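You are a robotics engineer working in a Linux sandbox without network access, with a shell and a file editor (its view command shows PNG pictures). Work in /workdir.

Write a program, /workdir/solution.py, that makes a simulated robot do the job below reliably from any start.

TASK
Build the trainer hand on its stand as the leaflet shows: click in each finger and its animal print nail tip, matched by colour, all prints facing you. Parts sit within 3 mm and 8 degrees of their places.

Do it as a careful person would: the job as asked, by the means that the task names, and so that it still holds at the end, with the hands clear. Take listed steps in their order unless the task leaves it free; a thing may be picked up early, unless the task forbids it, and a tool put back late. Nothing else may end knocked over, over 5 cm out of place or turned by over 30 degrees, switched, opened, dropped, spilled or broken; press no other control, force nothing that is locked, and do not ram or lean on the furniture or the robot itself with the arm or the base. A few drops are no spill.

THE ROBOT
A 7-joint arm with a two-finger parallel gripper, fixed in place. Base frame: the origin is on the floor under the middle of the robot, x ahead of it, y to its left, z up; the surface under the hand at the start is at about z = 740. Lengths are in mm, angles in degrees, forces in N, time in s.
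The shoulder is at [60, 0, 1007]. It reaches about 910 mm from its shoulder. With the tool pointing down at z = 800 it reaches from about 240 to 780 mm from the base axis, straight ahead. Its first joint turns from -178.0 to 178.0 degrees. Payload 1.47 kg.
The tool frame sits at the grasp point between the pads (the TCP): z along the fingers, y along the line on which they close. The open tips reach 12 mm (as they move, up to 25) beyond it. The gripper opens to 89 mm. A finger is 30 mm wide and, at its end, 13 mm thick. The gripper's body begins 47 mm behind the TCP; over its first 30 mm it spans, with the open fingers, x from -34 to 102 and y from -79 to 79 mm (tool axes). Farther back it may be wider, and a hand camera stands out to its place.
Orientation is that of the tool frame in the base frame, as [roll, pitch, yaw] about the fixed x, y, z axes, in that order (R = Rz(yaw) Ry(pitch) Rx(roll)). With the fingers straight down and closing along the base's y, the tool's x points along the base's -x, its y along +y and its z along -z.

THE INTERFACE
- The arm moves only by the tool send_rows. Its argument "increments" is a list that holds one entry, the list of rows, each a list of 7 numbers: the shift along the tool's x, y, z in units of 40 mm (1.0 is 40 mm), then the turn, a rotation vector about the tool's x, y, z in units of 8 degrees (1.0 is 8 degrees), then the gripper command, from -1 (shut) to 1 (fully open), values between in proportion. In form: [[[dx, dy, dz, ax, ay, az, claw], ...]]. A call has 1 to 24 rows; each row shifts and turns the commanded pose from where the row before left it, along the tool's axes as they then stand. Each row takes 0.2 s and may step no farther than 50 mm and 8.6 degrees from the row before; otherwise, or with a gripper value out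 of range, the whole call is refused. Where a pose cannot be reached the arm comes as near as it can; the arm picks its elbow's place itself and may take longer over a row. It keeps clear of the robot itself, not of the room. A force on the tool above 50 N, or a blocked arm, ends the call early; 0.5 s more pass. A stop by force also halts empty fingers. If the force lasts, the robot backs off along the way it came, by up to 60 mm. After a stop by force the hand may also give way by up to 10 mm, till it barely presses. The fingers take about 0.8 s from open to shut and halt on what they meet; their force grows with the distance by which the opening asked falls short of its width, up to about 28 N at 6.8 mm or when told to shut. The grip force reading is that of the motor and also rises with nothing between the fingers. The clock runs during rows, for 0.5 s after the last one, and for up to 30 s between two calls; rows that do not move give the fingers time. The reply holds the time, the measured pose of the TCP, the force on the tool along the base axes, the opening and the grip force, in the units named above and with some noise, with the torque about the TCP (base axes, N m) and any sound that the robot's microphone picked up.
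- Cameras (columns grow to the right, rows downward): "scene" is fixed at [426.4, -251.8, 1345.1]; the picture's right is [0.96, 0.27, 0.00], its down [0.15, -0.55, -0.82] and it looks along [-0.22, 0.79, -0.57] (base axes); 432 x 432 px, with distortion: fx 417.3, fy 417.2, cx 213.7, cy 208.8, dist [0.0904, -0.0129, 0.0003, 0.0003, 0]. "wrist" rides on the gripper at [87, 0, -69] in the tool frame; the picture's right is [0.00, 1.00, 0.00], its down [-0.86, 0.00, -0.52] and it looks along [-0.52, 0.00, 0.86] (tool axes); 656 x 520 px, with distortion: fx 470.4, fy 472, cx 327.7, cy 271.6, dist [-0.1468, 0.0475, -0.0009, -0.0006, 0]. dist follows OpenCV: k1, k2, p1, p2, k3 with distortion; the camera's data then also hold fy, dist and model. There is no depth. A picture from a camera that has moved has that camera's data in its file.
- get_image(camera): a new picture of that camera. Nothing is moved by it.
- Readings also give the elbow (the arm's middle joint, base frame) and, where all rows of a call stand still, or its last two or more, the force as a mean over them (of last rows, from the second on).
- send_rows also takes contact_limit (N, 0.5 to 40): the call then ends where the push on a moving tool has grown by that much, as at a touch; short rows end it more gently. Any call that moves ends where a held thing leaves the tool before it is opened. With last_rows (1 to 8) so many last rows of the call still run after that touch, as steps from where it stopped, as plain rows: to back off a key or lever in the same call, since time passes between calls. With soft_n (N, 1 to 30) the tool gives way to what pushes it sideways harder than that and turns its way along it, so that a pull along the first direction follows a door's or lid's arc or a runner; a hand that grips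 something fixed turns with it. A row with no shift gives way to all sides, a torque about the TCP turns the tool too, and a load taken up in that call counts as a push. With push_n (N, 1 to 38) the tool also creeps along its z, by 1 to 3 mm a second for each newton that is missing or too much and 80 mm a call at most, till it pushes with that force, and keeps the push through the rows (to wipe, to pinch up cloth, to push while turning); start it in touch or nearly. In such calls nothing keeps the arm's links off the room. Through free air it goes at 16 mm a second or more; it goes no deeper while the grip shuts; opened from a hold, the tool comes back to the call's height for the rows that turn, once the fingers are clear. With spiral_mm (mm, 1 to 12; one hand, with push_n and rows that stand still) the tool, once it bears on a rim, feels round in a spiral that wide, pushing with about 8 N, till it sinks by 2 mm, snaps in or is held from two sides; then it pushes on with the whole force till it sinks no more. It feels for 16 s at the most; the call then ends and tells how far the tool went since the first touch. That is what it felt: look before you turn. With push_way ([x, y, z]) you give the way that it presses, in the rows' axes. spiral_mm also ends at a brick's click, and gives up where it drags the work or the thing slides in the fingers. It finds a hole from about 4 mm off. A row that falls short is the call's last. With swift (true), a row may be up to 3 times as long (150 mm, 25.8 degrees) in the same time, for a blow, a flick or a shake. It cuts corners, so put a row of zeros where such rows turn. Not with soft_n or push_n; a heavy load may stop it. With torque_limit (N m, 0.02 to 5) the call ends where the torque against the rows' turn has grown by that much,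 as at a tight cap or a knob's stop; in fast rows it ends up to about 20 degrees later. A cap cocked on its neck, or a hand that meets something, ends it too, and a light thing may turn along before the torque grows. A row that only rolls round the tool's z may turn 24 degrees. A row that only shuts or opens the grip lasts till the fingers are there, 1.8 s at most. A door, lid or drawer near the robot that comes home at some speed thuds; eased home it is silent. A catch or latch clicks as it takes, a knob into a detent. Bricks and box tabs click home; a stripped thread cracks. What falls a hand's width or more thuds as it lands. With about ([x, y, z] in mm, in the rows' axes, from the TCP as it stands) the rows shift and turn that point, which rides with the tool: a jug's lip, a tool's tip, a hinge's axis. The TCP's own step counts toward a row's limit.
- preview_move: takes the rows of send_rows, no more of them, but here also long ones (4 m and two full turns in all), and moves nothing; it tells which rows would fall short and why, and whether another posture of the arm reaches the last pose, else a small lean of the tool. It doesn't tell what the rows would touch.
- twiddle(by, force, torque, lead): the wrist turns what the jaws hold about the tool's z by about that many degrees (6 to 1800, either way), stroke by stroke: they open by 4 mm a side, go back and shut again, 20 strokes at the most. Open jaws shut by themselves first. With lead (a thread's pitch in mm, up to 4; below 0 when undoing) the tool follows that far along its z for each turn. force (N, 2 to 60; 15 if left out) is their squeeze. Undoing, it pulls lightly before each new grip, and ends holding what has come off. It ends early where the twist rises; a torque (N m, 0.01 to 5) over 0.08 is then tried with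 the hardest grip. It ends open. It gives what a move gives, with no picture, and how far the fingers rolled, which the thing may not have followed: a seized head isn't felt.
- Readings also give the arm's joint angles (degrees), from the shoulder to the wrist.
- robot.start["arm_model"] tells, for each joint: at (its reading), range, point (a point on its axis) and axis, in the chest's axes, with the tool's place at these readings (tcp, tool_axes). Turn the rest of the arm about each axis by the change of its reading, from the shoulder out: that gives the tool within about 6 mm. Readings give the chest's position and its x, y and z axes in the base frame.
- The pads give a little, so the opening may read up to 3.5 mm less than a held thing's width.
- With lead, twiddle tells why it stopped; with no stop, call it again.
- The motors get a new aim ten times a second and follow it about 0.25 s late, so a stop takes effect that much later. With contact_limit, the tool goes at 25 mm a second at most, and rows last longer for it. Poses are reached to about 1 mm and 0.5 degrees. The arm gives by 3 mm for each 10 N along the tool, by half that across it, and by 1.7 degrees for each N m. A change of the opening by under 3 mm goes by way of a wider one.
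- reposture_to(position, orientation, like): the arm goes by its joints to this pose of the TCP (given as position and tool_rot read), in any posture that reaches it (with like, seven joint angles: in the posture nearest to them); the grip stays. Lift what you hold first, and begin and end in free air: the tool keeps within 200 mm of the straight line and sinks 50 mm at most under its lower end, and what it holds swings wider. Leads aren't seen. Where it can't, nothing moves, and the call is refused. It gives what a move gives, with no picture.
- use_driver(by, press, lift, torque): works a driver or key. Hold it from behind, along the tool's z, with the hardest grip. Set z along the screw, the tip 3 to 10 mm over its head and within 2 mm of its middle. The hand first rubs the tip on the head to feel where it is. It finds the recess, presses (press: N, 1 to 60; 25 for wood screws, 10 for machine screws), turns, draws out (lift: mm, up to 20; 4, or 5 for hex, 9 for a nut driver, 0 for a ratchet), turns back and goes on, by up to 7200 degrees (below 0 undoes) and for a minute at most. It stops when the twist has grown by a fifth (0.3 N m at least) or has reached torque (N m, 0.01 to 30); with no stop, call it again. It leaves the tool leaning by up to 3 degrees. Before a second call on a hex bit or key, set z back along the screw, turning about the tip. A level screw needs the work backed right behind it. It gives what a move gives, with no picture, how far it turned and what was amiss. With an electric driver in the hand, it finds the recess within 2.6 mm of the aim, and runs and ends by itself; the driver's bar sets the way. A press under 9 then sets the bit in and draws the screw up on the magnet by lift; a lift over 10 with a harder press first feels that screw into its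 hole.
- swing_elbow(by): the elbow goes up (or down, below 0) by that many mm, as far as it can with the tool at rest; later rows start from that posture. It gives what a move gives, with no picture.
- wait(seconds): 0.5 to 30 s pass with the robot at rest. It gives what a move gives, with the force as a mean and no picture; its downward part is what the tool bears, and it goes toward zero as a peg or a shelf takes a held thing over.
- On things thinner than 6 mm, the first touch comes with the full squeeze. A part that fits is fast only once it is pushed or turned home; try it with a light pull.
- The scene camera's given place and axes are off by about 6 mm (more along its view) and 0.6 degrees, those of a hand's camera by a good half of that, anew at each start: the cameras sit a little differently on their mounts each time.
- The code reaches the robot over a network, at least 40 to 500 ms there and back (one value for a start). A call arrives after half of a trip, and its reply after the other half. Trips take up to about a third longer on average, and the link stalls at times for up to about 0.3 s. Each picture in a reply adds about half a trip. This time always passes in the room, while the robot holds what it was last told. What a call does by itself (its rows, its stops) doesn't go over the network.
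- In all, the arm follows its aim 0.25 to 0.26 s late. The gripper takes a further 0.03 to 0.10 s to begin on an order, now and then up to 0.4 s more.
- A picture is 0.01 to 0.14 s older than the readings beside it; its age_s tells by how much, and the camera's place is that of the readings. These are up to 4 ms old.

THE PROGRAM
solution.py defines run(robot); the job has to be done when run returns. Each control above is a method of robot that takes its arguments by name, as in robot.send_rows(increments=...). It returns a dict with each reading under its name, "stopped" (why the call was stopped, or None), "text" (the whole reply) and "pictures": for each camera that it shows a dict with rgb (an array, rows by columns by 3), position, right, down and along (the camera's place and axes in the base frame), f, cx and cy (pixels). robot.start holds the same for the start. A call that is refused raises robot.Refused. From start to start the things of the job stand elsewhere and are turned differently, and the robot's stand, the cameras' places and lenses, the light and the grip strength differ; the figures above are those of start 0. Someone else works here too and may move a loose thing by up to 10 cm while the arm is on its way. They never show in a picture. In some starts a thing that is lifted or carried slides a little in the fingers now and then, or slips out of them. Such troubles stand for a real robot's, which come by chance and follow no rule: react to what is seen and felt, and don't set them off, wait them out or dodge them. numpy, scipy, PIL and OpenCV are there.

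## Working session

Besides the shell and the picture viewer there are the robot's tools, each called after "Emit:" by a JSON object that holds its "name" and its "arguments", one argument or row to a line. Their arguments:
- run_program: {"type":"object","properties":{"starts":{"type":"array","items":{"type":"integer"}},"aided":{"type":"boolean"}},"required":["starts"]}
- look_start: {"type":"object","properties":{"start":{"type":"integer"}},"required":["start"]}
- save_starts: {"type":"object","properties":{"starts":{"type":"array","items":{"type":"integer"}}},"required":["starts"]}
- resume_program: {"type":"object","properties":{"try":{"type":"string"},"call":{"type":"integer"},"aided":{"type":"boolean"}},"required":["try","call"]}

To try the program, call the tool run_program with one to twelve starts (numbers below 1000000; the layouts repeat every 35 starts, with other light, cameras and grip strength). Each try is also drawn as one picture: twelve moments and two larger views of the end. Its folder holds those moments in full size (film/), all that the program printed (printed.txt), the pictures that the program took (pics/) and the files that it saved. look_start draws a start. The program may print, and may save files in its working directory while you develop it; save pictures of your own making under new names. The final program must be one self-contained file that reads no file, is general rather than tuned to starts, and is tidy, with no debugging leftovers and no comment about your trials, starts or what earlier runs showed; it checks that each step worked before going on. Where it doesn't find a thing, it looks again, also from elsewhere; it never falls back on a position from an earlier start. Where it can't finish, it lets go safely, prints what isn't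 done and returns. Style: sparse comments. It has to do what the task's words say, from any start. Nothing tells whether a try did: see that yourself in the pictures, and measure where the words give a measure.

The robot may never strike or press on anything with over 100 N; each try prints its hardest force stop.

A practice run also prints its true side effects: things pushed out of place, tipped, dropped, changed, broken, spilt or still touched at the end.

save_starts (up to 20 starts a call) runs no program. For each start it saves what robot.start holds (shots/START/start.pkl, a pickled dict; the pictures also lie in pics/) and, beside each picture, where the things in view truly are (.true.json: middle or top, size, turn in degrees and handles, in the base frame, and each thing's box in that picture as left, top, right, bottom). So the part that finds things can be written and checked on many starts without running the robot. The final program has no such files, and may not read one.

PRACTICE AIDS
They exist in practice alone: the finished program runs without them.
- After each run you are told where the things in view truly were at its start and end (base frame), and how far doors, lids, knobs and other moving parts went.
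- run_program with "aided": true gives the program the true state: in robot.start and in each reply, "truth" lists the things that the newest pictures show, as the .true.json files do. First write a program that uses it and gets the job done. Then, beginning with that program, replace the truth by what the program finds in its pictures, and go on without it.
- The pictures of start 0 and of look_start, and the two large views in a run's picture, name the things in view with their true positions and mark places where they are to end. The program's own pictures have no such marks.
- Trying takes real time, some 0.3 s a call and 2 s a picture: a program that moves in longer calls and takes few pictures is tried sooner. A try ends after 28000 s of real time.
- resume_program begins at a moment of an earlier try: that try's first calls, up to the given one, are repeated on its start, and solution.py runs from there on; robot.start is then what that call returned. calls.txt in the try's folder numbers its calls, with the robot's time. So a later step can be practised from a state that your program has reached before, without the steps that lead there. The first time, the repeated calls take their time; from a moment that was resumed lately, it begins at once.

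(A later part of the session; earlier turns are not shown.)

```bash
cd /workdir/dev; cat src/g_job.py
```

```text
# ---------------------------------------------------------------- the job

SURVEY = [(610, 80, 100), (610, 55, 100), (610, 30, 100), (470, 40, 90), (470, 70, 90)]
PEG_PLAY = 6.0
TRIES = 12


class Job:
    def __init__(self, robot):
        self.arm, self.bench, self.table = Arm(robot), Bench(), None
        self.load = self.rest = None
        self.surveys, self.stale, self.clues = 0, True, []
        self.part, self.tool = self.bench.palm, None
        self.setbacks, self.failed, self.parked, self.errands = Counter(), [], 0, {}
        self.fingers = [self.bench.fingers[c] for c in (YELLOW, WHITE, PINK, GREEN, ORANGE)]
        self.nails = [self.bench.nails[c] for c in (YELLOW, PINK, WHITE, GREEN, ORANGE)]

    # ------------------------------------------------------------ looking

    def go(self, goal):
        done = self.arm.travel(goal, self.bench.hazards(), self.load)
        self.check_load()
        if not done:
            raise Trouble("the arm did not get there")

    def look_at(self, point, azimuth=None, away=220, elevation=80):
        """A picture of the point, from the first of several places that the arm gets to."""
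        azimuth = bearing(self.arm.kin.shoulder - point) if azimuth is None else azimuth
        for farther, steeper, aside in product((0, 70, 150), (0, 15, 30), (0, 35, -35)):
            goal = looking(point, azimuth + aside, elevation + steeper, away + farther)
            cloud, ends = self.bench.hazards(), self.arm.kin.postures(goal)
            if ends and self.arm.gap(goal, ends[0], cloud, self.load) > 25 and self.arm.route(goal, cloud, self.load):
                self.go(goal)
                return self.arm.picture()
        raise Trouble("there is no place to look from")

    def survey(self):
        """Looks over the whole table, each time from other places, and finds what is not known."""
        arm, bench = self.arm, self.bench
        aside, self.surveys = (0, 9, -9)[self.surveys % 3], self.surveys + 1
        first = self.table is None
        if first or not self.load:
            arm.line(arm.kin.drawn_in(shifted(arm.aim, UP * max(TABLE + 360 - arm.aim[2, 3], 0) * first)))
            arm.width = OPEN
        views = []
        for r, azimuth, elevation in SURVEY:
            point = heading(azimuth + aside) * r + [arm.kin.shoulder[0], 0, TABLE]
            if arm.travel(looking(point, azimuth + aside + 180, elevation, 450), bench.hazards(), self.load):
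                views.append(arm.picture())
            self.check_load()
        if len(views) < 3:
            raise Trouble("the table could not be looked over")
        if first:
            arm.tint[:] = table_tint(views)
            bench.calibrate(views)
        self.table = Table(views)
        large = [thing for thing in bench.things if thing not in bench.nails]
        clues, self.clues = self.clues, []
        for thing in large:
            if thing.T is not None and not (thing.held or thing.fast) and bench.inspect(thing, views) < 0.4:
                bench.lose(thing)
        for thing in large:
            if thing.T is None and not thing.fast:
                bench.locate(thing, views + clues, self.table.spots)
                bench.join()
            if first and thing is bench.finger_holder:
                bench.calibrate(views)
        if not bench.known():
            raise Trouble("no part of the kit is in sight")
        bench.room = self.table.obstacles(views, [t for t in bench.known() if not t.held])
        if bench.stand.T is not None and not bench.stand.fast:
            self.look_at_stand()
        elif bench.stand.T is not None and any(part.T is None for part in self.fingers + self.nails):
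            self.check_hand()
        if first:
            bench.calibrate(views)
        self.find_nails(views + clues)
        self.stale = False

    def look_at_stand(self):
        stand = self.bench.stand
        view = self.look_at(apply(stand.T, UP * STAND_PEG))
        self.confirm(stand, view)
        stand.T = upright(stand.T[:3, 3], peg_yaw(view, stand.T))
        stand.views += [view]

    def check_hand(self):
        """Looks at the hand from the front: fitted parts have to show in their places, and lost ones may."""
        bench, palm = self.bench, self.bench.palm
        view = self.look_at(apply(palm.T, [-10, 0, 130]), bearing(palm.T[:, 1]), 280, 45)
        self.confirm(palm, view)
        for part in self.fingers + self.nails:
            base, seat = bench.home(part)
            if part.fast and not bench.shows(part, view):
                part.fast, self.part = False, part
                self.give_up_on(part, f"the {part.name} does not show in its place")
            if part.T is None and not part.fast and self.in_place(base):
                part.put(base.T @ seat, base)
                if not bench.shows(part, view) or bench.inspect(part, [view]) < 0.3:
                    part.put(None)

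    def find_nails(self, views):
        bench, holder = self.bench, self.bench.tip_holder
        lost = [nail for nail in bench.things if nail in bench.nails and nail.T is None and not nail.fast]
        if lost and holder.T is not None:
            view = self.look_at(apply(holder.T, UP * 35), bearing(-holder.T[:, 1]), 260, 55)
            self.confirm(holder, view)
            lost = [nail for nail in lost if not bench.locate(nail, [view], self.table.spots[:0])]
        for nail in lost:
            bench.locate(nail, views, self.table.spots)

    def confirm(self, thing, view, look_alikes=False):
        """Refits the thing to the view, which has to show it, unless it sits on the hand, where it may be hidden."""
        if thing.base and thing.base.root is self.bench.palm:
            self.confirm(thing.base, view)
            before = thing.T
            if self.bench.inspect(thing, [view]) < 0.4:
                thing.T = before
        elif self.bench.inspect(thing, [view], look_alikes) < 0.27:
            self.clues = [view]
            self.give_up_on(thing, f"the {thing.name} is not where it was")

    def give_up_on(self, thing, why):
        """Forgets the thing's place, so that it is looked for anew."""
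        self.bench.lose(thing)
        self.stale = True
        raise Trouble(why)

    def glance(self):
        """A picture from where the arm is, which also tells whether anything in it was moved."""
        view = self.arm.picture()
        for thing in self.bench.gone(view):
            self.give_up_on(thing, f"the {thing.name} was moved")
        return view

    # ------------------------------------------------------------ handling

    def check_load(self):
        if self.load and self.arm.opening < 0.4 * self.load.held.width:
            part, self.load, self.tool = self.load, None, None
            part.put(None)
            self.give_up_on(part, f"the {part.name} slipped out")

    def widest(self, part, tool, grasp):
        """The widest opening round the part that still has room."""
        cloud = self.bench.cloud(part)
        for play in (10, 7, 5):
            if min(hand_gap(shifted(tool, UP * z), grasp.width + 2 * play, cloud) for z in (0, 20, HOVER)) > 4:
                break
        else:
            play = PLAY
        return min(grasp.width + 2 * min(play, 10 - 4 * grasp.touch), OPEN)

    def approach(self, part, grasp, choose):
        """Goes over the part and looks closely, till the grasp then chosen is the one that the hand is over."""
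        home = self.bench.home(part)[0]
        for _ in range(4):
            self.tool = tool = part.T @ grasp.T
            self.arm.width = self.widest(part, tool, grasp)
            self.go(shifted(tool, UP * HOVER))
            self.tool, view = None, self.glance()
            self.confirm(part, view, True)
            if part.base is home:
                part.T = upright(part.T[:3, 3], bearing(home.T[:, 0]))
            grasp, self.tool = choose(), tool
            if grasp is None:
                break
            if alike(tool, part.T @ grasp.T):
                return grasp
        raise Trouble(f"a closer look shows no way to grip the {part.name}")

    def head_for(self, tool):
        """Notes the pose that the tool is about to go down to, where the arm as it stands must have room."""
        self.tool, q = tool, self.arm.kin.track(tool, self.arm.q, relax=0)
        if q is None or self.arm.kin.links_gap(q, self.bench.cloud()) < 7:
            raise Trouble("the arm has no room")

    def take(self, part, grasp, choose):
        arm, grasp = self.arm, self.approach(part, grasp, choose)
        tool = part.T @ grasp.T
        self.head_for(tool)
        arm.width = opening = self.widest(part, tool, grasp)
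        arm.settle(shifted(tool, UP * 30))
        if not arm.line(shifted(tool, UP * (1 + 4 * grasp.touch)), 5, contact_limit=3):
            self.give_up_on(part, f"the jaws met something on their way to the {part.name}")
        if grasp.touch:
            arm.settle(shifted(tool, UP * 4))
            arm.line(shifted(tool, -UP * 4), 0.7, contact_limit=1.5)
        else:
            arm.settle(tool)
        arm.grip(0, 2)
        if not grasp.width - 4 - 0.04 * grasp.width < arm.opening < grasp.width + 3 or arm.opening < 1:
            arm.grip(opening)
            self.give_up_on(part, f"the jaws missed the {part.name}")
        centred = pose(Y * -(inv(arm.T) @ tool)[1, 3]) @ inv(arm.T) @ part.T
        self.load, self.rest, grasp.T = part, part.T, inv(centred)
        if part is self.bench.palm:
            self.bench.stand.put(self.bench.stand.T)
        part.put(centred, held=grasp)

    def let_go(self, base=None, seat=None):
        """Leaves the held part in the base's seat, or where it is, and draws the jaws off upwards."""
        arm, part = self.arm, self.load
        opening = self.widest(part, arm.T, part.held)
        part.put(base.T @ seat if base else arm.T @ part.T, base)
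        self.load = self.tool = None
        self.bench.join()
        arm.grip(opening)
        arm.line(shifted(arm.aim, UP * HOVER), 10, 2)
        return arm.picture()

    def pick(self, part, grasp):
        """Lifts the part, or presses it home if it sits in its own seat already."""
        home, seat = self.bench.home(part)
        seated = part.base is home
        self.take(part, grasp, lambda: next((move[0] for move in self.moves(part)), None))
        if seated:
            return self.set_down(home, seat, True)
        self.arm.line(shifted(self.arm.aim, UP * HOVER), 10)
        self.check_load()

    def depth(self, base):
        """How far the held part goes into the base."""
        return 0 if base is None else STAND_PEG - STAND_TOP if base is self.bench.stand else -self.load.mesh.V[:, 2].min()

    def over(self, base, seat, height):
        """The tool's pose with the held part that high over a seat of the base, or of the table."""
        return shifted(base.T @ seat if base else seat, UP * height) @ inv(self.load.T)

    def place(self, base, T):
        """Brings the held part over its place, looks at both and sets it down."""
        arm, bench, part = self.arm, self.bench, self.load
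        seat, depth = inv(base.T) @ T if base else T, self.depth(base)
        self.tool = self.over(base, seat, 0)
        self.go(self.over(base, seat, depth + 25))
        view, before = self.glance(), part.T
        edge_on = part in bench.nails and part.held.square
        if not edge_on and bench.inspect(part, [view]) < 0.3:
            part.T = before
            if base:
                self.failed += [self.tool]
                raise Trouble(f"the {part.name} does not sit well in the jaws")
        part.held.T, planned, self.tool = inv(part.T), self.tool, None
        if base:
            self.confirm(base, view)
        twisted = base and part in bench.fingers and not part.held.square
        seats = [spun(seat, (0, 10, -10)[self.setbacks[part] % 3])] * bool(twisted) + [seat]
        planner, tool = self.planner(part), self.over(base, seat, 0)
        seat = next((T for T in seats if planner.effort(base.T @ T if base else T, part.held, 0.1) < np.inf), None)
        if seat is None or distance(planned, tool) > 6 or angle(planned, tool) > 6:
            return
        self.head_for(self.over(base, seat, 0))
        if arm.line(self.over(base, seat, depth + 4), 5, contact_limit=3):
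            arm.settle(self.over(base, seat, depth + 3), 0.5)
        self.set_down(base, seat, base is bench.home(part)[0] and part is not bench.palm)

    def press(self, force, rows=4, **options):
        self.arm.stay(rows, push_n=force, push_way=(-self.arm.aim[2, :3]).tolist(), **options)

    def holds(self):
        """Whether the held part resists a light pull."""
        start = self.arm.aim
        held_back = not self.arm.line(shifted(start, UP * 6), 2, contact_limit=1.6)
        self.arm.line(start, 2, 1)
        return held_back

    def set_down(self, base, seat, clicks):
        """Lowers the held part into the seat; it is pressed till it clicks only if the jaws hold it square."""
        arm, part, depth = self.arm, self.load, self.depth(base)
        loosely = clicks and not part.held.square and part in self.fingers
        end, arm.heard = 4.0 * loosely, ""

        def height():
            return arm.T[2, 3] - self.over(base, seat, end)[2, 3]

        def snapped():
            return "snap" in arm.heard

        free = arm.force[2] < 2.5
        for below in (0,) if loosely else (2, 6):
            free = free and arm.line(self.over(base, seat, end - below), 3, contact_limit=3) and not snapped()
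        if loosely and not free:
            arm.line(self.over(base, seat, end), 1.5, contact_limit=8)
        self.check_load()
        if base and ((free and not loosely) or height() > depth + 10):
            self.give_up_on(base, f"the {base.name} was not met where it was seen")
        if base and height() > 2.5 and not (loosely or snapped()):
            self.press(8, 8, **{"spiral_mm": 3} if height() > depth - 2.5 else {})
        if clicks and not loosely and not snapped():
            self.press(14)
        if arm.force[2] > 2.5 and not loosely:
            self.press(1)
        self.check_load()
        fast = clicks and (snapped() or (not loosely and height() < 2.5 and self.holds()))
        if not fast and (height() > (3 if base else 12) or (clicks and not loosely)):
            self.stale |= part is self.bench.palm
            raise Trouble(f"the {part.name} did not go in")
        view = self.let_go(base, self.bench.home(part)[1] if clicks else seat)
        part.fast = fast
        self.confirm(part, view, base is None)

    def back_off(self):
        """Draws the tool up and out of whatever it is in."""
        arm = self.arm
        arm.take_aim()
        if arm.gap(arm.aim, arm.q, self.bench.cloud(), self.load) < 15 or arm.T[2, 3] < TABLE + 300:
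            with suppress(Trouble):
                arm.line(shifted(arm.aim, UP * 30), 10)
                arm.line(arm.kin.drawn_in(shifted(arm.aim, UP * 20)), 20)
            arm.take_aim()

    # ------------------------------------------------------------ the steps

    def front(self):
        """The yaw at which the prints face the robot across the table's edge."""
        return self.table.yaw + wrap(bearing(self.bench.stand.T[:, 3]) - 90 - self.table.yaw) / 2

    def in_place(self, part):
        return self.bench.stand.fast or part.base is self.bench.stand if part is self.bench.palm else part.fast

    def planner(self, part):
        return Planner(self.bench, self.table, self.arm, part, self.failed)

    def moves(self, part, goals=None):
        """The moves that bring the part home, or to its holder while its home is not ready."""
        bench = self.bench
        base, seat = bench.home(part)
        if part.T is None or (part is bench.palm and base.T is None):
            return []
        if part is bench.palm and abs(wrap(bearing(base.T[:, 0]) - self.front())) > 90:
            base.T = spun(base.T, 180)
        ready = part is bench.palm or (self.in_place(base) and base.T is not None)
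        waiting = [] if part.base else bench.holes(part, (0, 180))
        goals = goals or self.errands.get(part) or ([(base, base.T @ seat)] if ready else waiting)
        planner = self.planner(part)
        if goals and part.base is base:
            grasp = planner.easiest(goals[0][1], [grasp for grasp in top_grasps(bench, part) if grasp.square])
            return [(grasp, *goals[0])] * bool(grasp)
        return planner.plan(goals, self.rest if part.held else part.T) if goals else []

    def step(self, parts):
        """Does the next thing towards fitting one of the parts; False if there is no way for any."""
        for part in parts:
            moves = self.moves(part)
            if moves:
                self.part, (grasp, base, T) = part, moves[0]
                self.place(base, T) if part.held else self.pick(part, grasp)
                return True
        return False

    def shut_in(self):
        """The fingers that could not be fetched once the palm is on its stand, or only by way of their holder."""
        bench = self.bench
        left = [finger for finger in self.fingers if finger.T is not None and not finger.fast]
        before = [(thing, thing.T, thing.base) for thing in [bench.palm] + left]
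        bench.palm.put(upright(apply(bench.stand.T, UP * STAND_TOP), self.front()), bench.stand)
        for _ in range(len(left)):
            ways = ((finger, [base for _, base, _ in self.moves(finger)]) for finger in left)
            finger = next((finger for finger, way in ways if way and bench.finger_holder not in way), None)
            if finger is None:
                break
            finger.put(bench.palm.T @ bench.home(finger)[1], bench.palm)
            left.remove(finger)
        for thing, T, base in before:
            thing.put(T, base)
        return left

    def make_way(self, part):
        """Sends a finger that stands in the part's way to another hole; False if that doesn't help."""
        holder = self.bench.finger_holder
        for other in [finger for finger in self.fingers if finger.base is holder and finger is not part]:
            T = other.T
            for _, hole in self.bench.holes(other):
                other.T = hole
                helps, other.T = distance(hole, T) > 10 and self.moves(part), T
                if helps:
                    self.errands = {other: [(holder, hole), (holder, spun(hole, 180))]}
                    return self.step([other])
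        return False

    def fetch_first(self):
        """Does the next thing towards standing the shut-in fingers in their holder; False if there is none."""
        self.errands, self.parked = {}, self.parked + 1
        return self.parked < 2 * TRIES and any(self.step([part]) or self.make_way(part) for part in self.shut_in())

    def face_front(self):
        """Turns the stand by the palm, which then goes back to the middle of its play on the peg."""
        arm, bench, stand, palm = self.arm, self.bench, self.bench.stand, self.bench.palm
        self.part, planner = stand, self.planner(palm)
        by = wrap(self.front() - bearing(stand.T[:, 0]))

        def effort(grasp):
            outward = (spun(palm.T, by / 2) @ grasp.T)[:2, 0] @ unit(palm.T[:2, 3])
            return grasp.cost - 5 * outward + max(planner.effort(spun(palm.T, k * by), grasp) for k in (0, 0.5, 1))

        grasp = min(top_grasps(bench, palm), key=effort)
        if effort(grasp) == np.inf:
            raise Trouble("there is no room to turn the stand")
        self.take(palm, grasp, lambda: grasp)
        axis, start, over = pose(stand.T[:3, 3]), arm.aim, by + np.sign(by) * PEG_PLAY
        for yaws in (np.linspace(0, over, int(abs(over) / 5) + 2), np.linspace(over, by, 4)):
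            if not arm.follow([spun(axis, yaw) @ inv(axis) @ start for yaw in np.r_[yaws, yaws[-1]]]):
                break
        stand.T = spun(stand.T, bearing((arm.T @ palm.T)[:, 0]) - bearing(stand.T[:, 0]))
        self.confirm(palm, self.let_go(*bench.home(palm)))

    def advance(self):
        """Does the next thing that is to be done; False when nothing is left that can be done."""
        bench, palm = self.bench, self.bench.palm
        todo = [[part for part in parts if not self.in_place(part) and self.setbacks[part] < TRIES
                 and (part is palm or self.in_place(bench.home(part)[0]))] for parts in ([palm], self.fingers, self.nails)]
        parts = next((parts for parts in todo if parts), [])
        if self.stale:
            self.survey()
        elif self.load:
            if self.setbacks[self.load] >= TRIES or not self.step([self.load]):
                self.put_down()
        elif bench.stand.T is None:
            self.setbacks[palm] += 2
            self.stale = True
            return self.setbacks[palm] < TRIES
        elif parts == [palm] and self.fetch_first():
            pass
        elif self.in_place(palm) and self.askew() and self.setbacks[bench.stand] < 3:
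            self.face_front()
        elif not parts:
            if self.in_place(palm):
                self.part, self.arm.width = palm, OPEN
                self.check_hand()
            return False
        elif not self.step(parts):
            self.setbacks.update(parts * 2)
            self.stale = True
        return True

    def askew(self):
        built = any(finger.fast for finger in self.fingers)
        return abs(wrap(self.front() - bearing(self.bench.stand.T[:, 0]))) > (30 if built else 12)

    def put_down(self):
        """Puts the held part into its holder or on a free place."""
        self.part = part = self.load
        self.setbacks[part] += 1
        moves = self.moves(part, self.bench.holes(part, (0, 180)) + self.planner(part).clearings(self.rest))
        if moves and self.setbacks[part] < 2 * TRIES:
            return self.place(*moves[0][1:])
        self.arm.line(shifted(self.arm.aim, UP * (TABLE - self.arm.aim[2, 3])), 10, contact_limit=3)
        self.let_go()
        self.give_up_on(part, f"the {part.name} was put down where the arm was")

    def build(self):
        for _ in range(30 * TRIES):
            try:
                if not self.advance():
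                    break
            except Trouble as trouble:
                print("Setback:", trouble)
                self.setbacks[self.part] += 1
                self.failed += [self.tool] * (self.tool is not None)
                self.tool, self.errands = None, {}
                self.back_off()
            if self.setbacks[self.part] > 3 * TRIES:
                break
        self.back_off()
        left = [part.name for part in [self.bench.palm] + self.fingers + self.nails if not self.in_place(part)]
        print("Not fitted: " + ", ".join(left) if left else "The hand is built.")


def run(robot):
    Job(robot).build()
```

```bash
cd /workdir/dev; cat src/c_vision.py; cat devrun.py harness.py simplan.py; cat /tmp/lg /tmp/h1.py /tmp/sp.sh /tmp/d4.py
```

```text
# ---------------------------------------------------------------- pictures

CAMERA = pose([86.8, 0, -69.5], turn(Y, -31.16) @ turn(UP, 90))


def looking(target, azimuth, elevation, away):
    """The tool pose from which the wrist camera looks at the target."""
    along = heading(azimuth) * np.cos(np.radians(elevation)) - UP * np.sin(np.radians(elevation))
    right = heading(azimuth + 90)
    return pose(target - along * away, np.stack([right, np.cross(along, right), along], 1)) @ inv(CAMERA)


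def log_colours(rgb):
    """Log R/G, log B/G and log G."""
    log = np.log(cv2.GaussianBlur(rgb.astype(np.float32), (0, 0), 0.8) + 3)
    return np.dstack([log[..., 0] - log[..., 1], log[..., 2] - log[..., 1], log[..., 1]])


def table_tint(views):
    """The log colour of the table, which is the greenest large thing in the views."""
    some = np.vstack([log_colours(view.rgb)[::4, ::4].reshape(-1, 3) for view in views])
    red = some @ [1, 0.2, 0]
    tint = np.median(some[red < np.percentile(red, 35)], 0)
    for _ in range(3):
        tint = np.median(some[(abs(red - tint @ [1, 0.2, 0]) < 0.04) & (abs(some[:, 1] - tint[1]) < 0.25)], 0)
    return tint


def label_pixels(rgb, tint):
    """Each pixel's material, judged against the table's colour."""
    a, blue, light = np.moveaxis(log_colours(rgb) - tint, -1, 0)
    red = a + 0.2 * blue
    neutral = (red > 0) & (red < 0.27) & (blue > -0.06)
    raw = np.log(cv2.GaussianBlur(rgb.mean(2, dtype=np.float32), (0, 0), 0.5) + 10)
    closed, opened = (cv2.morphologyEx(raw, way, np.ones((5, 5))) for way in (cv2.MORPH_CLOSE, cv2.MORPH_OPEN))
    striped = cv2.medianBlur(closed - opened, 3) > 0.25
    rules = [(TOP, (abs(red) < 0.06) & (abs(blue) < 0.22)), (GREEN, (red < -0.1) & (blue < -0.08)),
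             (WHITE, neutral & ((light > -0.5) | striped)), (DARK, neutral), (PINK, (red > 0.45) & (blue > 0.17)),
             (ORANGE, a > 0.54), (YELLOW, (a > 0.2) & (blue < -0.28)), (SKIN, (red > 0.27) & (blue < 0.2))]
    return np.select([hit for _, hit in rules], [label for label, _ in rules], OTHER).astype(np.uint8)


class View:
    """A picture of the wrist camera; mount is the error of that camera's given place."""

    def __init__(self, picture, opening, mount, tint):
        axes = np.stack([picture["right"], picture["down"], picture["along"]], 1)
        self.given = pose(picture["position"], Rotation.from_matrix(axes).as_matrix())
        self.tool, self.opening, self.mount, self.tint = self.given @ inv(CAMERA), opening, mount, tint
        self.f = np.array([picture["f"], picture.get("fy", picture["f"])])
        self.centre = np.array([picture["cx"], picture["cy"]])
        self.dist = np.array(picture.get("dist", np.zeros(5)), float)
        self.rgb = picture["rgb"]
        self.size = np.array(self.rgb.shape[1::-1])
        self.hand = jaws_mesh(opening)

    @cached_property
    def labels(self):
        return label_pixels(self.rgb, self.tint)

    @cached_property
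    def image(self):
        """The picture with the table's brightness at 100 and the shadows opened up."""
        return 200 * np.sqrt(cv2.GaussianBlur(self.rgb.astype(np.float32), (0, 0), 0.6) / np.exp(self.tint[2]))

    @property
    def T(self):
        return self.given @ self.mount

    def pixels(self, points):
        """Pixels of points given in the camera's frame."""
        x, y = np.moveaxis(points[..., :2] / np.maximum(points[..., 2:], 1), -1, 0)
        r = np.minimum(x * x + y * y, 1.5)
        k1, k2, p1, p2, k3 = self.dist.tolist()
        gain = 1 + r * (k1 + r * (k2 + r * k3))
        u = x * gain + 2 * p1 * x * y + p2 * (r + 2 * x * x)
        v = y * gain + p1 * (r + 2 * y * y) + 2 * p2 * x * y
        return np.stack([u, v], -1) * self.f + self.centre

    def project(self, points):
        return self.pixels(apply(inv(self.T), points))

    def inside(self, uv, margin=4):
        return ((uv > margin) & (uv < self.size - 1 - margin)).all(-1)

    def parent(self, thing):
        """The frame that the thing's pose is given in, seen from the camera."""
        return inv(self.T) @ self.tool if thing.held else inv(self.T)

    def silhouette(self, points, margin):
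        mask = np.zeros(self.labels.shape, np.uint8)
        if points[:, 2].max() > 20:
            hull = cv2.convexHull(np.clip(self.pixels(points), -3000, 3000).astype(np.int32))
            cv2.fillConvexPoly(mask, hull, 1)
            cv2.polylines(mask, [hull], True, 1, 2 * margin)
        return mask > 0

    def unexplained(self, things):
        """The labels, but for those of the jaws and of the given things."""
        labels = self.labels.copy()
        for box in self.hand.V.reshape(-1, 16, 3):
            labels[self.silhouette(apply(inv(self.T) @ self.tool, box), 5)] = UNKNOWN
        for thing in things:
            own = np.isin(self.labels, (DARK, WHITE)) if thing.main == DARK else self.labels != TOP
            labels[own & self.silhouette(apply(self.parent(thing) @ thing.T, thing.mesh.V), 2)] = UNKNOWN
        return labels

    def read(self, labels, points):
        """The labels at points given in the camera's frame."""
        uv = self.pixels(points)
        seen = self.inside(uv, 0) & (points[..., 2] > 20)
        uv = (uv * seen[..., None] + 0.5).astype(int)
        return np.where(seen, labels[uv[..., 1], uv[..., 0]], UNKNOWN)

    def cast(self, things, rays):
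        """Depth, material and normal of what each ray meets first; material -1 is the background."""
        depth, material, normal = np.full(len(rays), np.inf), np.full(len(rays), -1), np.zeros((len(rays), 3))
        bodies = [(t.mesh, self.parent(t) @ t.T) for t in things] + [(self.hand, inv(self.T) @ self.tool)]
        directions = unit(np.c_[rays, np.ones(len(rays))])
        for mesh, T in bodies:
            middle = apply(T, mesh.middle)
            if norm(np.cross(directions, middle), axis=1).min(initial=np.inf) > mesh.radius:
                continue
            face, z = mesh.cast(T, rays)
            first = z < depth
            depth[first], material[first] = z[first], mesh.material[face[first]]
            normal[first] = mesh.N[face[first]] @ T[:3, :3].T
        return depth, material, normal


def outline(view, thing, others, step):
    """Points on the thing's visible edges: in the camera's frame, as pixels, their normals, the materials beside them."""
    mesh, T = thing.mesh, view.parent(thing) @ thing.T
    front = mesh.facing(inv(T)[:3, 3])[mesh.sides]
    edges = mesh.edges[(front[:, 0] != front[:, 1]) | (mesh.sharp & front[:, 0])]
    A, B = apply(T, mesh.V[edges[:, 0]]), apply(T, mesh.V[edges[:, 1]])
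    length = np.minimum(norm(view.pixels(A) - view.pixels(B), axis=1), 1000) + 1e-9
    total = np.cumsum(length)
    at = np.arange(step / 2, total[-1], step)
    k = np.searchsorted(total, at)
    P = B[k] + ((total[k] - at) / length[k])[:, None] * (A - B)[k]
    uv = view.pixels(P)
    normal = unit(view.pixels(P + 0.01 * (B - A)[k]) - uv)[:, ::-1] * [1, -1]
    ok = view.inside(uv) & (P[:, 2] > 20)
    P, uv, normal = P[ok], uv[ok], normal[ok]
    rays = P[:, :2] / P[:, 2:] + np.array([-0.3, 0.3, -2, 2])[:, None, None] * normal / view.f
    depth, material, N = view.cast([thing] + [t for t in others if t is not thing], rays.reshape(-1, 2))
    depth, material, N = depth.reshape(4, -1), material.reshape(4, -1), N.reshape(4, -1, 3)
    ok = (depth[:2].max(0) > P[:, 2] - 0.6) & (depth[:2].min(0) > P[:, 2] - 3) & (material[:2] == material[2:]).all(0)
    ok &= (material[0] != material[1]) | ((N[2] * N[3]).sum(1) < 0.8) | (abs(np.diff(np.minimum(depth[:2], 1e4), axis=0))[0] > 15)
    ok &= apply(view.T, P)[:, 2] > TABLE - 1.5
    return P[ok], uv[ok], normal[ok], material[:2, ok]


def find_edges(view, uv, normal, materials, reach):
    """Rows of how far along its normal each point finds a fitting edge, how clear it is, and the same at each half pixel."""
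    s = np.arange(-reach - 3, reach + 3.01, 0.5)
    line = (uv[:, None] + s[:, None] * normal[:, None]).astype(np.float32)
    along = (normal[:, ::-1] * [1, -1])[:, None].astype(np.float32)
    profile = np.mean([cv2.remap(view.image, line + k * along, None, cv2.INTER_CUBIC, borderMode=cv2.BORDER_REPLICATE)
                       for k in (-1, 0, 1)], 0)
    slope = norm(profile[:, 7:-5] - profile[:, 5:-7], axis=2)
    labels = cv2.remap(view.labels, line, None, cv2.INTER_NEAREST, borderMode=cv2.BORDER_REPLICATE)
    sides = []
    for own, other, starts in ((0, 1, (0, 2)), (1, 0, (10, 12))):
        own, other = materials[own, :, None], materials[other, :, None]
        fits = np.where(own < 0, (labels != other) & ((labels != DARK) | (other != HAND)), (labels == own) | (own > DARK))
        fits |= (own == GREY) & ((labels == WHITE) | (labels == DARK)) | (own == DARK) & (labels == WHITE)
        sides.append(np.any([fits[:, k:k + slope.shape[1]] for k in starts], 0))
    s, gate = s[6:-6], 0.2 + 0.8 * (sides[0] & sides[1])
    peak = np.zeros(slope.shape, bool)
    peak[:, 1:-1] = (slope[:, 1:-1] >= slope[:, 2:]) & (slope[:, 1:-1] > slope[:, :-2])
    score = np.sqrt(slope) * peak * gate * np.exp(-0.7 * (s / reach) ** 2)
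    i, k = np.arange(len(uv)), np.clip(score.argmax(1), 1, len(s) - 2)
    a, b, c = slope[i, k - 1], slope[i, k], slope[i, k + 1]
    offset = s[k] + np.clip(0.25 * (a - c) / np.minimum(a - 2 * b + c, -1e-6), -0.5, 0.5)
    clear = np.clip((slope - 2.5) / 8, 0, 1) * gate * peak
    return np.c_[offset, clear[i, k], clear]


def vote(J, clear, spread):
    """The step, of many that are tried, which brings the most points onto edges."""
    steps = np.random.default_rng(0).normal(size=(4000, len(spread)))
    clear = cv2.GaussianBlur(cv2.dilate(np.pad(clear, 1), np.ones((1, 7))), (9, 1), 0)[1:-1]
    at = np.clip(2 * (J * spread) @ steps.T + clear.shape[1] / 2, 0, clear.shape[1] - 1).astype(int)
    return steps[np.take_along_axis(clear, at, 1).sum(0).argmax()] * spread


def refine(targets, others, reaches=(8, 5, 3, 2, 2), mount_doubt=None):
    """Fits (thing, views, doubt) targets, with what is fast to them, to edges; returns the shares of edges found.

    Doubt is the spread of a thing's present pose: three shifts and three turns about its middle.
    A reach of over 12 pixels is searched by voting. With mount_doubt, the camera's mount is fitted too.
    """
    mount, calibrate = targets[0][1][0].mount, mount_doubt is not None
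    spread = np.concatenate([doubt for _, _, doubt in targets] + [mount_doubt if calibrate else np.full(6, 1e-6)])
    moved = np.r_[np.zeros(6 * len(targets)), untwist(mount) if calibrate else np.zeros(6)]
    for reach in reaches:
        rows = [np.zeros((0, len(moved) + 4 * reach + 6))]
        for n, (thing, views, _) in enumerate(targets):
            for view, member in product(views, [thing] + [t for t in others if t.fast and t.base is thing]):
                P, uv, normal, materials = outline(view, member, others, 3 if reach < 4 else 5)
                if not len(P):
                    continue
                zoom = np.maximum(130 / P[:, 2:], 1)
                g = np.stack([((view.pixels(P + 0.01 * e) - uv) * normal).sum(1) * 100 for e in np.eye(3)], 1) / zoom
                parent, J = view.parent(thing), np.zeros((len(P), len(moved)))
                J[:, 6 * n:6 * n + 3] = g @ parent[:3, :3]
                J[:, 6 * n + 3:6 * n + 6] = np.radians(np.cross(P - apply(parent, thing.middle), g) @ parent[:3, :3])
                J[:, -6:] = -np.c_[g, np.radians(np.cross(P, g))]
                rows.append(np.c_[J, np.full(len(P), n), find_edges(view, uv, normal * zoom, materials, reach + 0.5)])
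        J, found, clear = np.split(np.vstack(rows), [len(moved), len(moved) + 3], 1)
        (owner, offset, weight), step = found.T, vote(J, clear, spread) if reach > 12 else np.zeros(len(moved))
        for _ in range(6 * (reach <= 12)):
            w = 0.3 * weight / (1 + ((offset - J @ step) / max(reach / 3, 0.7)) ** 2) ** 2
            step = np.linalg.solve(J.T @ (J * w[:, None]) + np.diag(spread ** -2.0), J.T @ (w * offset) - moved / spread ** 2)
        moved += step
        poses = [pose(t.middle) @ twist(x) @ pose(-t.middle) @ t.T for (t, _, _), x in zip(targets, step.reshape(-1, 6))]
        for (thing, _, _), T in zip(targets, poses):
            thing.T = T
        mount[:] = mount @ twist(step[-6:])
    found = (weight > 0.3) & (abs(offset - J @ step) < 1.2)
    return [found[owner == n].sum() / max((owner == n).sum(), 30) for n in range(len(targets))]


def likeness(thing, poses, sights, n=None):
    """How well the colours in (view, labels) sights bear out each pose, from 0 to 1; n limits the points."""
    score = np.ones(len(poses))
    for k, (P, N, material) in enumerate(thing.probes):
        halo, rise = material is None, N @ poses[0, 2, :3]
        use = np.flatnonzero((abs(rise) < 0.4 if halo else rise > -0.2) | (n is None))[:n and n * (1 + halo)]
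        P, N, hits, total = P[use].astype(np.float32), N[use].astype(np.float32), 0, 0
        for view, labels in sights:
            T = (view.parent(thing) @ poses).astype(np.float32)
            turned = T[:, :3, :3].transpose(0, 2, 1)
            points = P @ turned + T[:, None, :3, 3]
            facing = -np.einsum("ijk,ijk->ij", N @ turned, points) / np.sqrt(np.einsum("ijk,ijk->ij", points, points))
            found = view.read(labels, points)
            seen = (found != UNKNOWN) & (abs(facing) < 0.16 if halo else facing > 0.25)
            hits += (seen & (found != thing.main if halo else found == material[use])).sum(1)
            total += seen.sum(1)
        share = (hits + 0.3 * bool(n)) / (total + 0.03 * len(P) + 0.5)
        score *= share ** 2 if k == 0 or halo else 0.1 + 0.9 * np.minimum(1.5 * share, 1)
    return score


def uprights(x):
    """Poses on the table for rows of x, y and yaw."""
    T = np.tile(np.eye(4), (len(x), 1, 1))
    T[:, :3, :3] = Rotation.from_euler("z", x[:, 2:], degrees=True).as_matrix()
    T[:, :2, 3], T[:, 2, 3] = x[:, :2], TABLE
    return T


def search(thing, rest, spots, sights):
    """The best few poses of the thing in that resting pose, with its middle over one of the spots."""
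    core = apply(rest, thing.points.mean(0))
    rest = shifted(rest, core * [-1, -1, 0])
    points = np.c_[spots, np.full(len(spots), TABLE + core[2])]
    found = np.array([view.read(labels, apply(inv(view.T), points)) for view, labels in sights])
    likely = spots[(found == thing.main).sum(0) > 0.4 * (found != UNKNOWN).sum(0)]
    if not len(likely):
        return []
    spots = spots[cKDTree(likely).query(spots, distance_upper_bound=15)[0] < 15] if thing.mesh.radius > 60 else likely
    yaws = np.arange(0, 360, 7.5 if thing.mesh.radius > 60 else 15.0)
    x = np.c_[np.repeat(spots, len(yaws), 0), np.tile(yaws, len(spots))]
    for n, keep in ((10, max(1500, len(x) // 8)), (40, 60), (None, 60)):
        parts = np.array_split(x, len(x) // 5000 + 1)
        score = np.concatenate([likeness(thing, uprights(part) @ rest, sights, n) for part in parts])
< truncated lines 270-307 >
...y',0): return r
        if not p.held or not r or time.time()-t0>4: log(' plan',p.name,[('%s t%d w%.0f c%.1f'%(b.name if b else 'table',np.degrees(np.arccos(-g.T[2,2])),g.width,g.cost)) for g,b,T in r],'%.1fs'%(time.time()-t0))
        return r
    Job.moves=moves
    osh=Job.shut_in
    def shut_in(s):
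        s.dry=1; t0=time.time(); r=osh(s); s.dry=0; log(' shut_in',[p.name for p in r],'%.0fs'%(time.time()-t0)); return r
    Job.shut_in=shut_in
    def wrapm(name):
        o=getattr(Job,name)
        def f(s,*a,**k):
            log('%s %s @%.0fs call %d'%(name.upper(),' '.join(x.name for x in (s.load,)+a if isinstance(x,Thing)),s.arm.reply['clock'],s.arm.robot.n))
            if s.table is not None: pickle.dump(state_of(s),open('state%d.pkl'%s.arm.robot.n,'wb'))
            try: return o(s,*a,**k)
            except Trouble as e: log('  !! TROUBLE',e,brief(s.arm)); raise
            finally:
                if name=='survey' and s.table is not None: pickle.dump(({t.name:(t.T,t.base and t.base.name) for t in s.bench.things},s.table,s.bench.room,s.arm.mount),open('bench%d.pkl'%s.surveys,'wb'))
        setattr(Job,name,f)
    for name in('survey','take','place','face_front','check_hand','put_down'): wrapm(name)
    of=Arm.follow
    def follow(s,path,**o):
        r=of(s,path,**o)
        if o or not r or (len(path)<=3 and s.width==0 and all(T is path[0] for T in path) and s.reply['gripper_force']>5 and getattr(s,'_w',1)!=0):
            log('     ',{k:v for k,v in o.items() if k!='push_way'},'dz%.1f'%(s.T[2,3]-path[-1][2,3]),brief(s))
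        s._w=s.width
        return r
    Arm.follow=follow
def run(robot):
    global OUT
    OUT=open('out.txt','w'); robot=Spy(robot); instrument(); t0=time.time()
    J=Job(robot)
    try: J.build()
    except Exception: log(traceback.format_exc()); print(traceback.format_exc()[-600:])
    B=J.bench
    for t in B.fingers+B.nails:
        if t.fast and t.T is not None: log('  rel',t.name,fm(untwist(inv(B.home(t)[1])@t.local)))
    log('END real %.0fs cpu %.0fs'%(time.time()-t0,time.process_time()))
from lib import *
import pickle,time,sys
np.set_printoptions(suppress=True,precision=2,linewidth=200)
CAL=pickle.load(open('/workdir/dev/cal.pkl','rb'))
def truth_cloud(T,skip=()):
    C=[]
    for n,t in T.items():
        if any(s in n for s in skip): continue
        h=np.array(t['size'])/2
        if t['tilt']>30: h=h[[0,2,1]]
        P=box_cloud(-h,h,8 if h.max()<150 else 20)
        if 'leaflet' in n: P=P[P[:,2]<(P[:,1]+h[1])/h[1]*h[2]*1.3-h[2]+15]
        C.append(P@turn(UP,t['yaw']).T+t['centre'])
    return np.vstack(C)
def down(p,yaw): return pose(p,turn(UP,yaw)@np.diag([1.,-1,-1]))
def overlay(view,things,others=()):
    im=(np.clip(view.rgb.astype(float)*1.5/255,0,1)**0.85*255).astype(np.uint8); im=cv2.resize(im,None,fx=2,fy=2,interpolation=cv2.INTER_CUBIC)
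    for t in things:
        P,uv,n,_=outline(view,t,list(things)+list(others),4)
        for p in uv*2+.5: cv2.circle(im,(int(p[0]*16),int(p[1]*16)),14,(0,255,255),-1,cv2.LINE_AA,4)
    return im
def brief(A):
    r=A.reply; extra={k:v for k,v in r.items() if k not in('text','pictures','truth','clock','position','tool_rot','force','moment','opening','gripper_force','joint angles','elbow','chest position','chest axes','mean force','arm_model') and v is not None and not k.startswith('joints allow') and not k.startswith('stopped in') and not k.startswith('hardest') and not k.startswith('stops so')}
    extra={k[:40]:str(v)[:(45 if k=='stopped' and 'as much' in v else 200)] for k,v in extra.items()}
    return '%.0fs p%s f%s m%s o%.1f %s'%(r['clock'],r['position'],A.force.round(1),r['moment'],r['opening'],extra)
class Spy:
    def __init__(s,robot): s._r=robot; s.start=robot.start; s.Refused=robot.Refused; s.n=0; s.f=open('spy.pkl','wb'); s.dump(('start',{},robot.start))
    def dump(s,x):
        r=dict(x[2])
        if 'pictures' in r: r['pictures']={k:dict(p,rgb=cv2.imencode('.png',p['rgb'])[1]) for k,p in r['pictures'].items()}
        pickle.dump((x[0],x[1],r),s.f); s.f.flush()
    def __getattr__(s,n):
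        def call(**kw):
            try: r=getattr(s._r,n)(**kw)
            except s.Refused as e: print('REFUSED',n,str(e)[:150]); raise
            s.n+=1; s.dump((n,kw,r)); return r
        return call
def spied(run):
    import glob
    f=open(glob.glob(f'/workdir/runs/{run}*/spy.pkl')[0],'rb'); L=[]
    while True:
        try: L.append(pickle.load(f))
        except Exception: break
        for p in L[-1][2].get('pictures',{}).values(): p['rgb']=cv2.imdecode(p['rgb'],1)
    return L
def tool_of(r): return pose(r['position'],Rotation.from_euler('xyz',r['tool_rot'],degrees=True).as_matrix())
def views_of(run,mount=None):
    mount=np.eye(4) if mount is None else mount; V=[]; o=89; T={}; tint=np.zeros(3)
    for n,kw,r in spied(run):
        o=r.get('opening',o)
        for t in r.get('truth',[]): T.setdefault(t['name'],t)
        if n=='get_image' and 'wrist' in r['pictures']: V.append(View(r['pictures']['wrist'],o,mount,tint))
    tint[:]=table_tint(V[:5])
    return V,T
def true_things(T):
    out=[]
    def add(n,mesh,Tm,c=None): t=Thing(n,mesh,c); t.T=Tm; out.append(t)
    for n,t in T.items():
        c=np.array(t['centre']); U=upright([*c[:2],740],t['yaw'])
        if n=='hand stand': add(n,stand_mesh(),U)
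        if n=='trainer palm': add(n,palm_mesh(),U@pose([14.5,0,0]))
        if n=='finger holder': add(n,holder_mesh(FINGER_HOLDER),U)
        if n=='tip holder': add(n,holder_mesh(TIP_HOLDER),U)
        for i in range(5):
            if n=='trainer '+FINGER_NAMES[i]:
                m=finger_mesh(i); R=turn(UP,t['yaw'])@turn(X,t['tilt'])
                add(n,m,pose(c-R@(m.middle-[0,0,.6]),R),i)
            if n==PRINT_NAMES[i]+' nail tip': add(n,nail_mesh(i),shifted(U,UP*20),i)
    return out
class Done(BaseException): pass
class Replay:
    class Refused(Exception): pass
    def __init__(s,run,upto=10**9): s.L=spied(run); s.start=s.L[0][2]; s.n=0; s.upto=upto
    def __getattr__(s,n):
        def call(**kw):
            s.n+=1
            if s.n>=min(len(s.L),s.upto+1): raise Done()
            assert s.L[s.n][0]==n,(s.n,n,s.L[s.n][0]); return s.L[s.n][2]
        return call
def state_of(J):
    return dict(things={t.name:(t.local,t.base and t.base.name,t.held,t.fast) for t in J.bench.things},table=J.table,room=J.bench.room.astype(np.float32),mount=J.arm.mount.copy(),tint=J.arm.tint,
        load=J.load and J.load.name,rest=J.rest,aim=J.arm.aim,width=J.arm.width,reply={k:v for k,v in J.arm.reply.items() if k not in('pictures','text','truth')},surveys=J.surveys,failed=J.failed)
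def restore(J,S):
    by={t.name:t for t in J.bench.things}
    for n,(T,b,h,f) in S['things'].items(): t=by[n]; t.local,t.base,t.held,t.fast=T,by.get(b),h,f
    J.table,J.bench.room,J.arm.tint,J.load,J.rest,J.surveys=S['table'],S['room'],S['tint'],by.get(S['load']),S['rest'],S['surveys']
    J.failed=S.get('failed',[]); J.stale=False; J.arm.mount[:]=S['mount']; J.arm.read(S['reply']); J.arm.aim,J.arm.width=S['aim'],S['width']; return J
from harness import *
from layouts import truth
import json
class FakeTable: pass
def bench_for(s):
    T={}
    for k in (s,s+35):
        try: T={**truth(k),**T}
        except Exception: pass
    B=Bench(); mi,ri=T['trainer middle finger'],T['trainer ring finger']
    U=lambda t:upright([*t['centre'][:2],740],t['yaw'])
    B.stand.put(U(T['hand stand'])); B.tip_holder.put(U(T['snake nail tip'])); B.finger_holder.put(U(mi)@pose([44.5,0,0]))
    if 'trainer palm' in T: B.palm.put(U(T['trainer palm'])@pose([14.5,0,0]))
    for i,f in enumerate(B.fingers):
        t=T['trainer '+f.name]
        if t['tilt']<30: f.put(B.finger_holder.T@pose([44.5*[-2,1,-1,2,0][i],0,20]),B.finger_holder)
        else:
            r=f.lying(0 if t['tilt']>80 else 60); A=upright([0,0,740],t['yaw'])@r; f.put(shifted(A,(np.array(t['centre'])-apply(A,f.mesh.middle))*[1,1,0]))
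    import glob
    for fn in glob.glob('/tmp/bench_*'):
        if int(fn[:-4].split('start')[1])%35==s and s!=13:
            P,tab,room=pickle.load(open(fn,'rb'))
            for t in B.things[:9]:
                if P[t.name][0] is not None: t.put(P[t.name][0],B.finger_holder if P[t.name][1] else None)
            if '014' in fn:
                for i,n in enumerate(B.nails): n.put(B.tip_holder.T@pose([35.5*[1,-2,2,0,-1][i],0,20]),B.tip_holder)
                B.room=room; return B,tab
    for i,n in enumerate(B.nails): n.put(B.tip_holder.T@pose([35.5*[1,-2,2,0,-1][i],0,20]),B.tip_holder)
    tab=FakeTable(); tab.yaw=-45; back,left=heading(45)[:2],heading(135)[:2]
    d,sd=np.mgrid[372:1000:5,-300:560:5]; tab.xy=d[...,None]*back+sd[...,None]*left; tab.bare=np.ones(d.shape,bool)
    t=T.get('trainer hand leaflet')
    if t is None:
        far=max((x.cloud[:,:2]@back).max() for x in B.known()); t=dict(centre=[*(back*(far+25+96)+left*(B.finger_holder.T[:2,3]@left)),873],yaw=-45,size=[420,193,265],tilt=0)
    g=np.mgrid[-210:211:10,0:194:10].reshape(2,-1).T
    B.room=apply(upright([*t['centre'][:2],740],t['yaw']),np.c_[g[:,0],g[:,1]-96,np.minimum(20+1.5*g[:,1],270)])
    return B,tab
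class Rb: pass
def job_for(s):
    r=Rb(); r.start=pickle.load(open(f'/workdir/shots/{s}/start.pkl','rb')); J=Job(r); B,tab=bench_for(s)
    if B.palm.T is None: B.palm.put(upright([100,600,740],0))
    J.bench,J.table,J.stale,J.part=B,tab,False,B.palm; J.arm.tint=np.zeros(3); J.fingers=[B.fingers[c] for c in (0,1,4,3,2)]; J.nails=[B.nails[c] for c in (0,4,1,3,2)]
    J.out=[]
    def pick(p,g):
        J.e=g.cost+J.planner(p).effort(p.T,g)
        if p.base is B.home(p)[0] and g.square and p is not B.palm: p.fast=True; J.out.append('!%.0f'%J.e); return
        J.rest,J.load=p.T,p; p.put(inv(g.T),held=g)
    def place(b,T):
        p=J.load; g=p.held; J.load=None; e=J.e+J.planner(p).effort(T,g); p.put(T,b); home=b is B.home(p)[0]; B.join()
        p.fast=home and p is not B.palm and (g.square or p in B.nails)
        if not(home and g.square and e<3): J.out.append('%s:%s%s%d/%.0f'%(p.name[:2],'.' if home else 'H' if b else 'S','E' if g.width>50 else '',round(np.degrees(np.arccos(-g.T[2,2]))),e))
    def face(): B.palm.T=upright(B.palm.T[:3,3],J.front())
    def survey(): J.stale=False; J.out.append('?'); J.setbacks.update([p for p in J.setbacks]*TRIES)
    J.pick,J.place,J.face_front,J.survey,J.check_hand=pick,place,face,survey,lambda:0
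    return J
def finish(J):
    for _ in range(80):
        if not J.advance(): break
    return ' '.join(J.out+['FAIL '+p.name for p in J.fingers+J.nails if not p.fast])
if __name__=='__main__':
  for s in map(int,sys.argv[1:]):
    t0=time.time(); print(s,finish(job_for(s)),'%.0fs'%(time.time()-t0),flush=True)
#!/bin/bash
# lg run from to : compact log (routine lines dropped unless ALL=1)
grep -n "" /workdir/runs/$1/out.txt | sed -n "${2:-1},${3:-99999}p" | { if [ -z "$ALL" ]; then grep -v -E "see#[0-9]+ .* 0\.[6-9][0-9] d\[-?[01]\.[0-9] -?[01]\.[0-9] -?[01]\.[0-9]\] r\[-?[0-3]\.[0-9] -?[0-3]\.[0-9] -?[0-4]\.[0-9]\]|contact_limit': 3\} dz-?[01]\.[0-9] .*\{\}$|'push_n': 1\}"; else cat; fi; } | sed -E "s/,? ?.hardest press.*//; s/ f\[[^]]*\] m\[[^]]*\]//; s/'stopped': 'stopped in row ([0-9]+): (.{0,16})[^']*'?/stop\1 \2/; s/\{'contact_limit': ([0-9.]+)\}/cl\1/; s/ +/ /g; s/ nail tip/N/g; s/ finger//g; s/-0\.0([] ])/0\1/g; s/([[ ])0\.0([] ])/\10\2/g; s/^([0-9]+): +[^A-Z!]/ \x01&/; s/^ \x01[0-9]+: +/ /; s/['(){}]//g; s/ \]/]/g" | cut -c1-${W:-140}
from harness import *
import lib
def load(run,call):
    L=spied(run); r=Rb(); r.start=L[0][2]; J=Job(r); restore(J,pickle.load(open(f'/workdir/runs/{run}/state{call}.pkl','rb')))
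    k=next(i for i in range(call+1,len(L)) if L[i][0]=='get_image'); o=next(L[i][2]['opening'] for i in range(k,0,-1) if 'opening' in L[i][2])
    return J,View(L[k][2]['pictures']['wrist'],o,J.arm.mount,J.arm.tint),L
class Rb: pass
def crop(view,things,others,t):
    im=overlay(view,things,others); c=np.clip(view.pixels(apply(view.parent(t),t.middle))*2,[260,260],[1052,780]).astype(int)
    return im[c[1]-260:c[1]+260,c[0]-260:c[0]+260][::-1,::-1,::-1]
if __name__=='__main__':
    J,v,L=load('018_start8',371); B,p=J.bench,J.load; T0=p.T; ims=[]
    print(untwist(T0))
    for d in (SQUARE_IN_HAND,np.array([2,1,3,2,3,1.]),IN_HAND):
        out=[]
        for T in [T0]+B.variants(p,[v]):
            p.T=T; s=refine([(p,[v],d)],B.known(),(10,6,3,2,2))[0]; out.append((s,likeness(p,p.T[None],B.sights(p,[v]))[0],p.T)); 
        p.T=T0
        for s,l,T in out: print('%.2f %.2f'%(s,l),apply(T,p.mesh.middle)-p.middle,turn_of(T@inv(T0)))
        print()
        p.T=max(out,key=lambda o:o[0]+.3*o[1])[2]; ims.append(crop(v,[p],B.known(),p)); p.T=T0
    cv2.imwrite('/tmp/m.jpg',np.hstack(ims))
(/tmp/py simplan.py $(seq 0 17) > /tmp/o1.txt 2>&1 & /tmp/py simplan.py $(seq 18 34) > /tmp/o2.txt 2>&1; wait); cat /tmp/o1.txt /tmp/o2.txt
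from simplan import *
import collections
def why(P,T,g,least=0.9):
    tool=T@g.T; above=shifted(tool,UP*HOVER); k=P.kin; opening=min(g.width+7,89)
    if tool[2,2]>-.2: return 'up'
    r=max(norm(k.wrist(tool)),norm(k.wrist(above)))
    if r>REACH: return 'reach'
    h=hand_heights(tool,g.width); touch=g.touch and T[2,2]<.9
    if h[:2].min()<least-2*touch: return 'jawlow'
    if h[2:].min()<least+3.5: return 'low%d'%h.argmin()
    for t in P.bench.known(P.part)+[None]:
        c=t.cloud if t else P.bench.room
        for hh in (0,20,45):
            if hand_gap(shifted(tool,UP*hh),opening,c,8)<least:
                m,hf=hand_boxes(opening); Q=(c-tool[:3,3]-UP*hh)@tool[:3,:3]
                return 'hit %s b%d'%(t.name[:8] if t else 'room',np.argmin([norm(np.maximum(abs(Q-a)-b,0),axis=1).min() for a,b in zip(m,hf)]))
    own=apply(T,P.part.points)
    if min(hand_gap(shifted(tool,UP*hh),opening,own) for hh in (0,10,25,HOVER))<.4: return 'self'
    Q=k.postures(tool)
    if not Q: return 'noposture'
    if max(k.links_gap(q,P.cloud) for q in Q)<=8: return 'links'
    return 'ok' if P.effort(T,g)<99 else 'above'
def tau(g): return round(np.degrees(np.arccos(-g.T[2,2])))
C=lambda it:dict(collections.Counter(it))
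if __name__=='__main__':
  for s,c in [(1,1),(3,0),(5,4),(6,1),(7,0),(7,4),(12,1),(31,1),(32,0)]:
    J=job_for(s); B,tab,kin=J.bench,J.table,J.arm.kin
    B.stand.put(upright(B.stand.T[:3,3],J.front())); B.palm.put(B.stand.T@pose([0,0,18]),B.stand)
    p=B.fingers[c]; P=J.planner(p); G=lying_grasps(B,p,p.T); goal=B.palm.T@pose(SOCKETS[c])
    print(s,p.name,len(G),'up',p.T[2,:3],'start',C(why(P,p.T,g) for g in G))
    print('   ok at start',sorted(tau(g) for g in G if why(P,p.T,g)=='ok'))
    print('   goal',C(why(P,goal,g) for g in G), sorted(tau(g) for g in G if why(P,goal,g)=='ok'))
    print('   top', C(why(P,goal,g) for g in top_grasps(B,p) if g.square))
    for h,T in B.holes(p,(0,180)):
        print('   hole r%d'%norm((T[:3,3]-kin.shoulder)[:2]),C(why(P,T,g) for g in G if why(P,p.T,g)=='ok'), C(why(P,T,g) for g in top_grasps(B,p)).get('ok'))
```

```bash
cd /workdir/dev; tail -15 src/c_vision.py; sed -n 1,32p devrun.py; cat sub.py
```

```text
    x = np.c_[np.repeat(spots, len(yaws), 0), np.tile(yaws, len(spots))]
    for n, keep in ((10, max(1500, len(x) // 8)), (40, 60), (None, 60)):
        parts = np.array_split(x, len(x) // 5000 + 1)
        score = np.concatenate([likeness(thing, uprights(part) @ rest, sights, n) for part in parts])
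        x = x[np.argsort(-score)[:keep]]
    best = []
    while len(x) and len(best) < 2:
        top, x = x[0], x[(norm(x[:, :2] - x[0, :2], axis=1) > 15) | (abs(wrap(x[:, 2] - x[0, 2])) > 40)]
        for step in (3, 2, 1.5, 1):
            near = top + (np.mgrid[-1:2, -1:2, -1:2].reshape(3, -1).T * [step, step, 2.5 * step])
            top = near[likeness(thing, uprights(near) @ rest, sights).argmax()]
        best.append(uprights(top[None])[0] @ rest)
    return best


from harness import *
import lib,os,traceback
OUT=None
def log(*a): print(*a,file=OUT,flush=True)
def fm(x,d=1): return '['+' '.join('%.*f'%(d,v) for v in x)+']'
def instrument():
    n=[0]
    oi=Bench.inspect
    def inspect(s,t,views,look_alikes=False):
        T0=t.T; m0=t.middle; r=oi(s,t,views,look_alikes)
        if len(views)==1:
            n[0]+=1
            try:
                im=overlay(views[0],[t],s.known()); c=np.clip(views[0].pixels(apply(views[0].parent(t),t.middle))*2,[300,300],[1012,740]).astype(int)
                cv2.imwrite('o%03d.jpg'%n[0],im[c[1]-300:c[1]+300,c[0]-300:c[0]+300][::-1,::-1,::-1])
            except Exception as e: log('overlay',e)
        log('   see#%d %s %.2f d%s r%s'%(n[0],t.name,r,fm(t.middle-m0),fm(turn_of(inv(T0)@t.T))),'held' if t.held else '')
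        return r
    Bench.inspect=inspect
    ol=Bench.locate
    def locate(s,t,*a,**k):
        r=ol(s,t,*a,**k); log('   locate',t.name,r and (fm(t.middle,0),round(bearing(t.T[:,0])),fm(t.T[2,:3],2),t.base and t.base.name)); return r
    Bench.locate=locate
    om=Job.moves
    def moves(s,p,*a,**k):
        t0=time.time(); r=om(s,p,*a,**k)
        if getattr(s,'dry',0): return r
        if not p.held or not r or time.time()-t0>4: log(' plan',p.name,[('%s t%d w%.0f c%.1f'%(b.name if b else 'table',np.degrees(np.arccos(-g.T[2,2])),g.width,g.cost)) for g,b,T in r],'%.1fs'%(time.time()-t0))
        return r
    Job.moves=moves
    osh=Job.shut_in
    def shut_in(s):
def sub(p,*pairs):
    p='/workdir/dev/src/'+p; s=open(p).read()
    for a,b in pairs:
        assert s.count(a)==1,(p,a,s.count(a)); s=s.replace(a,b)
    open(p,'w').write(s)
```

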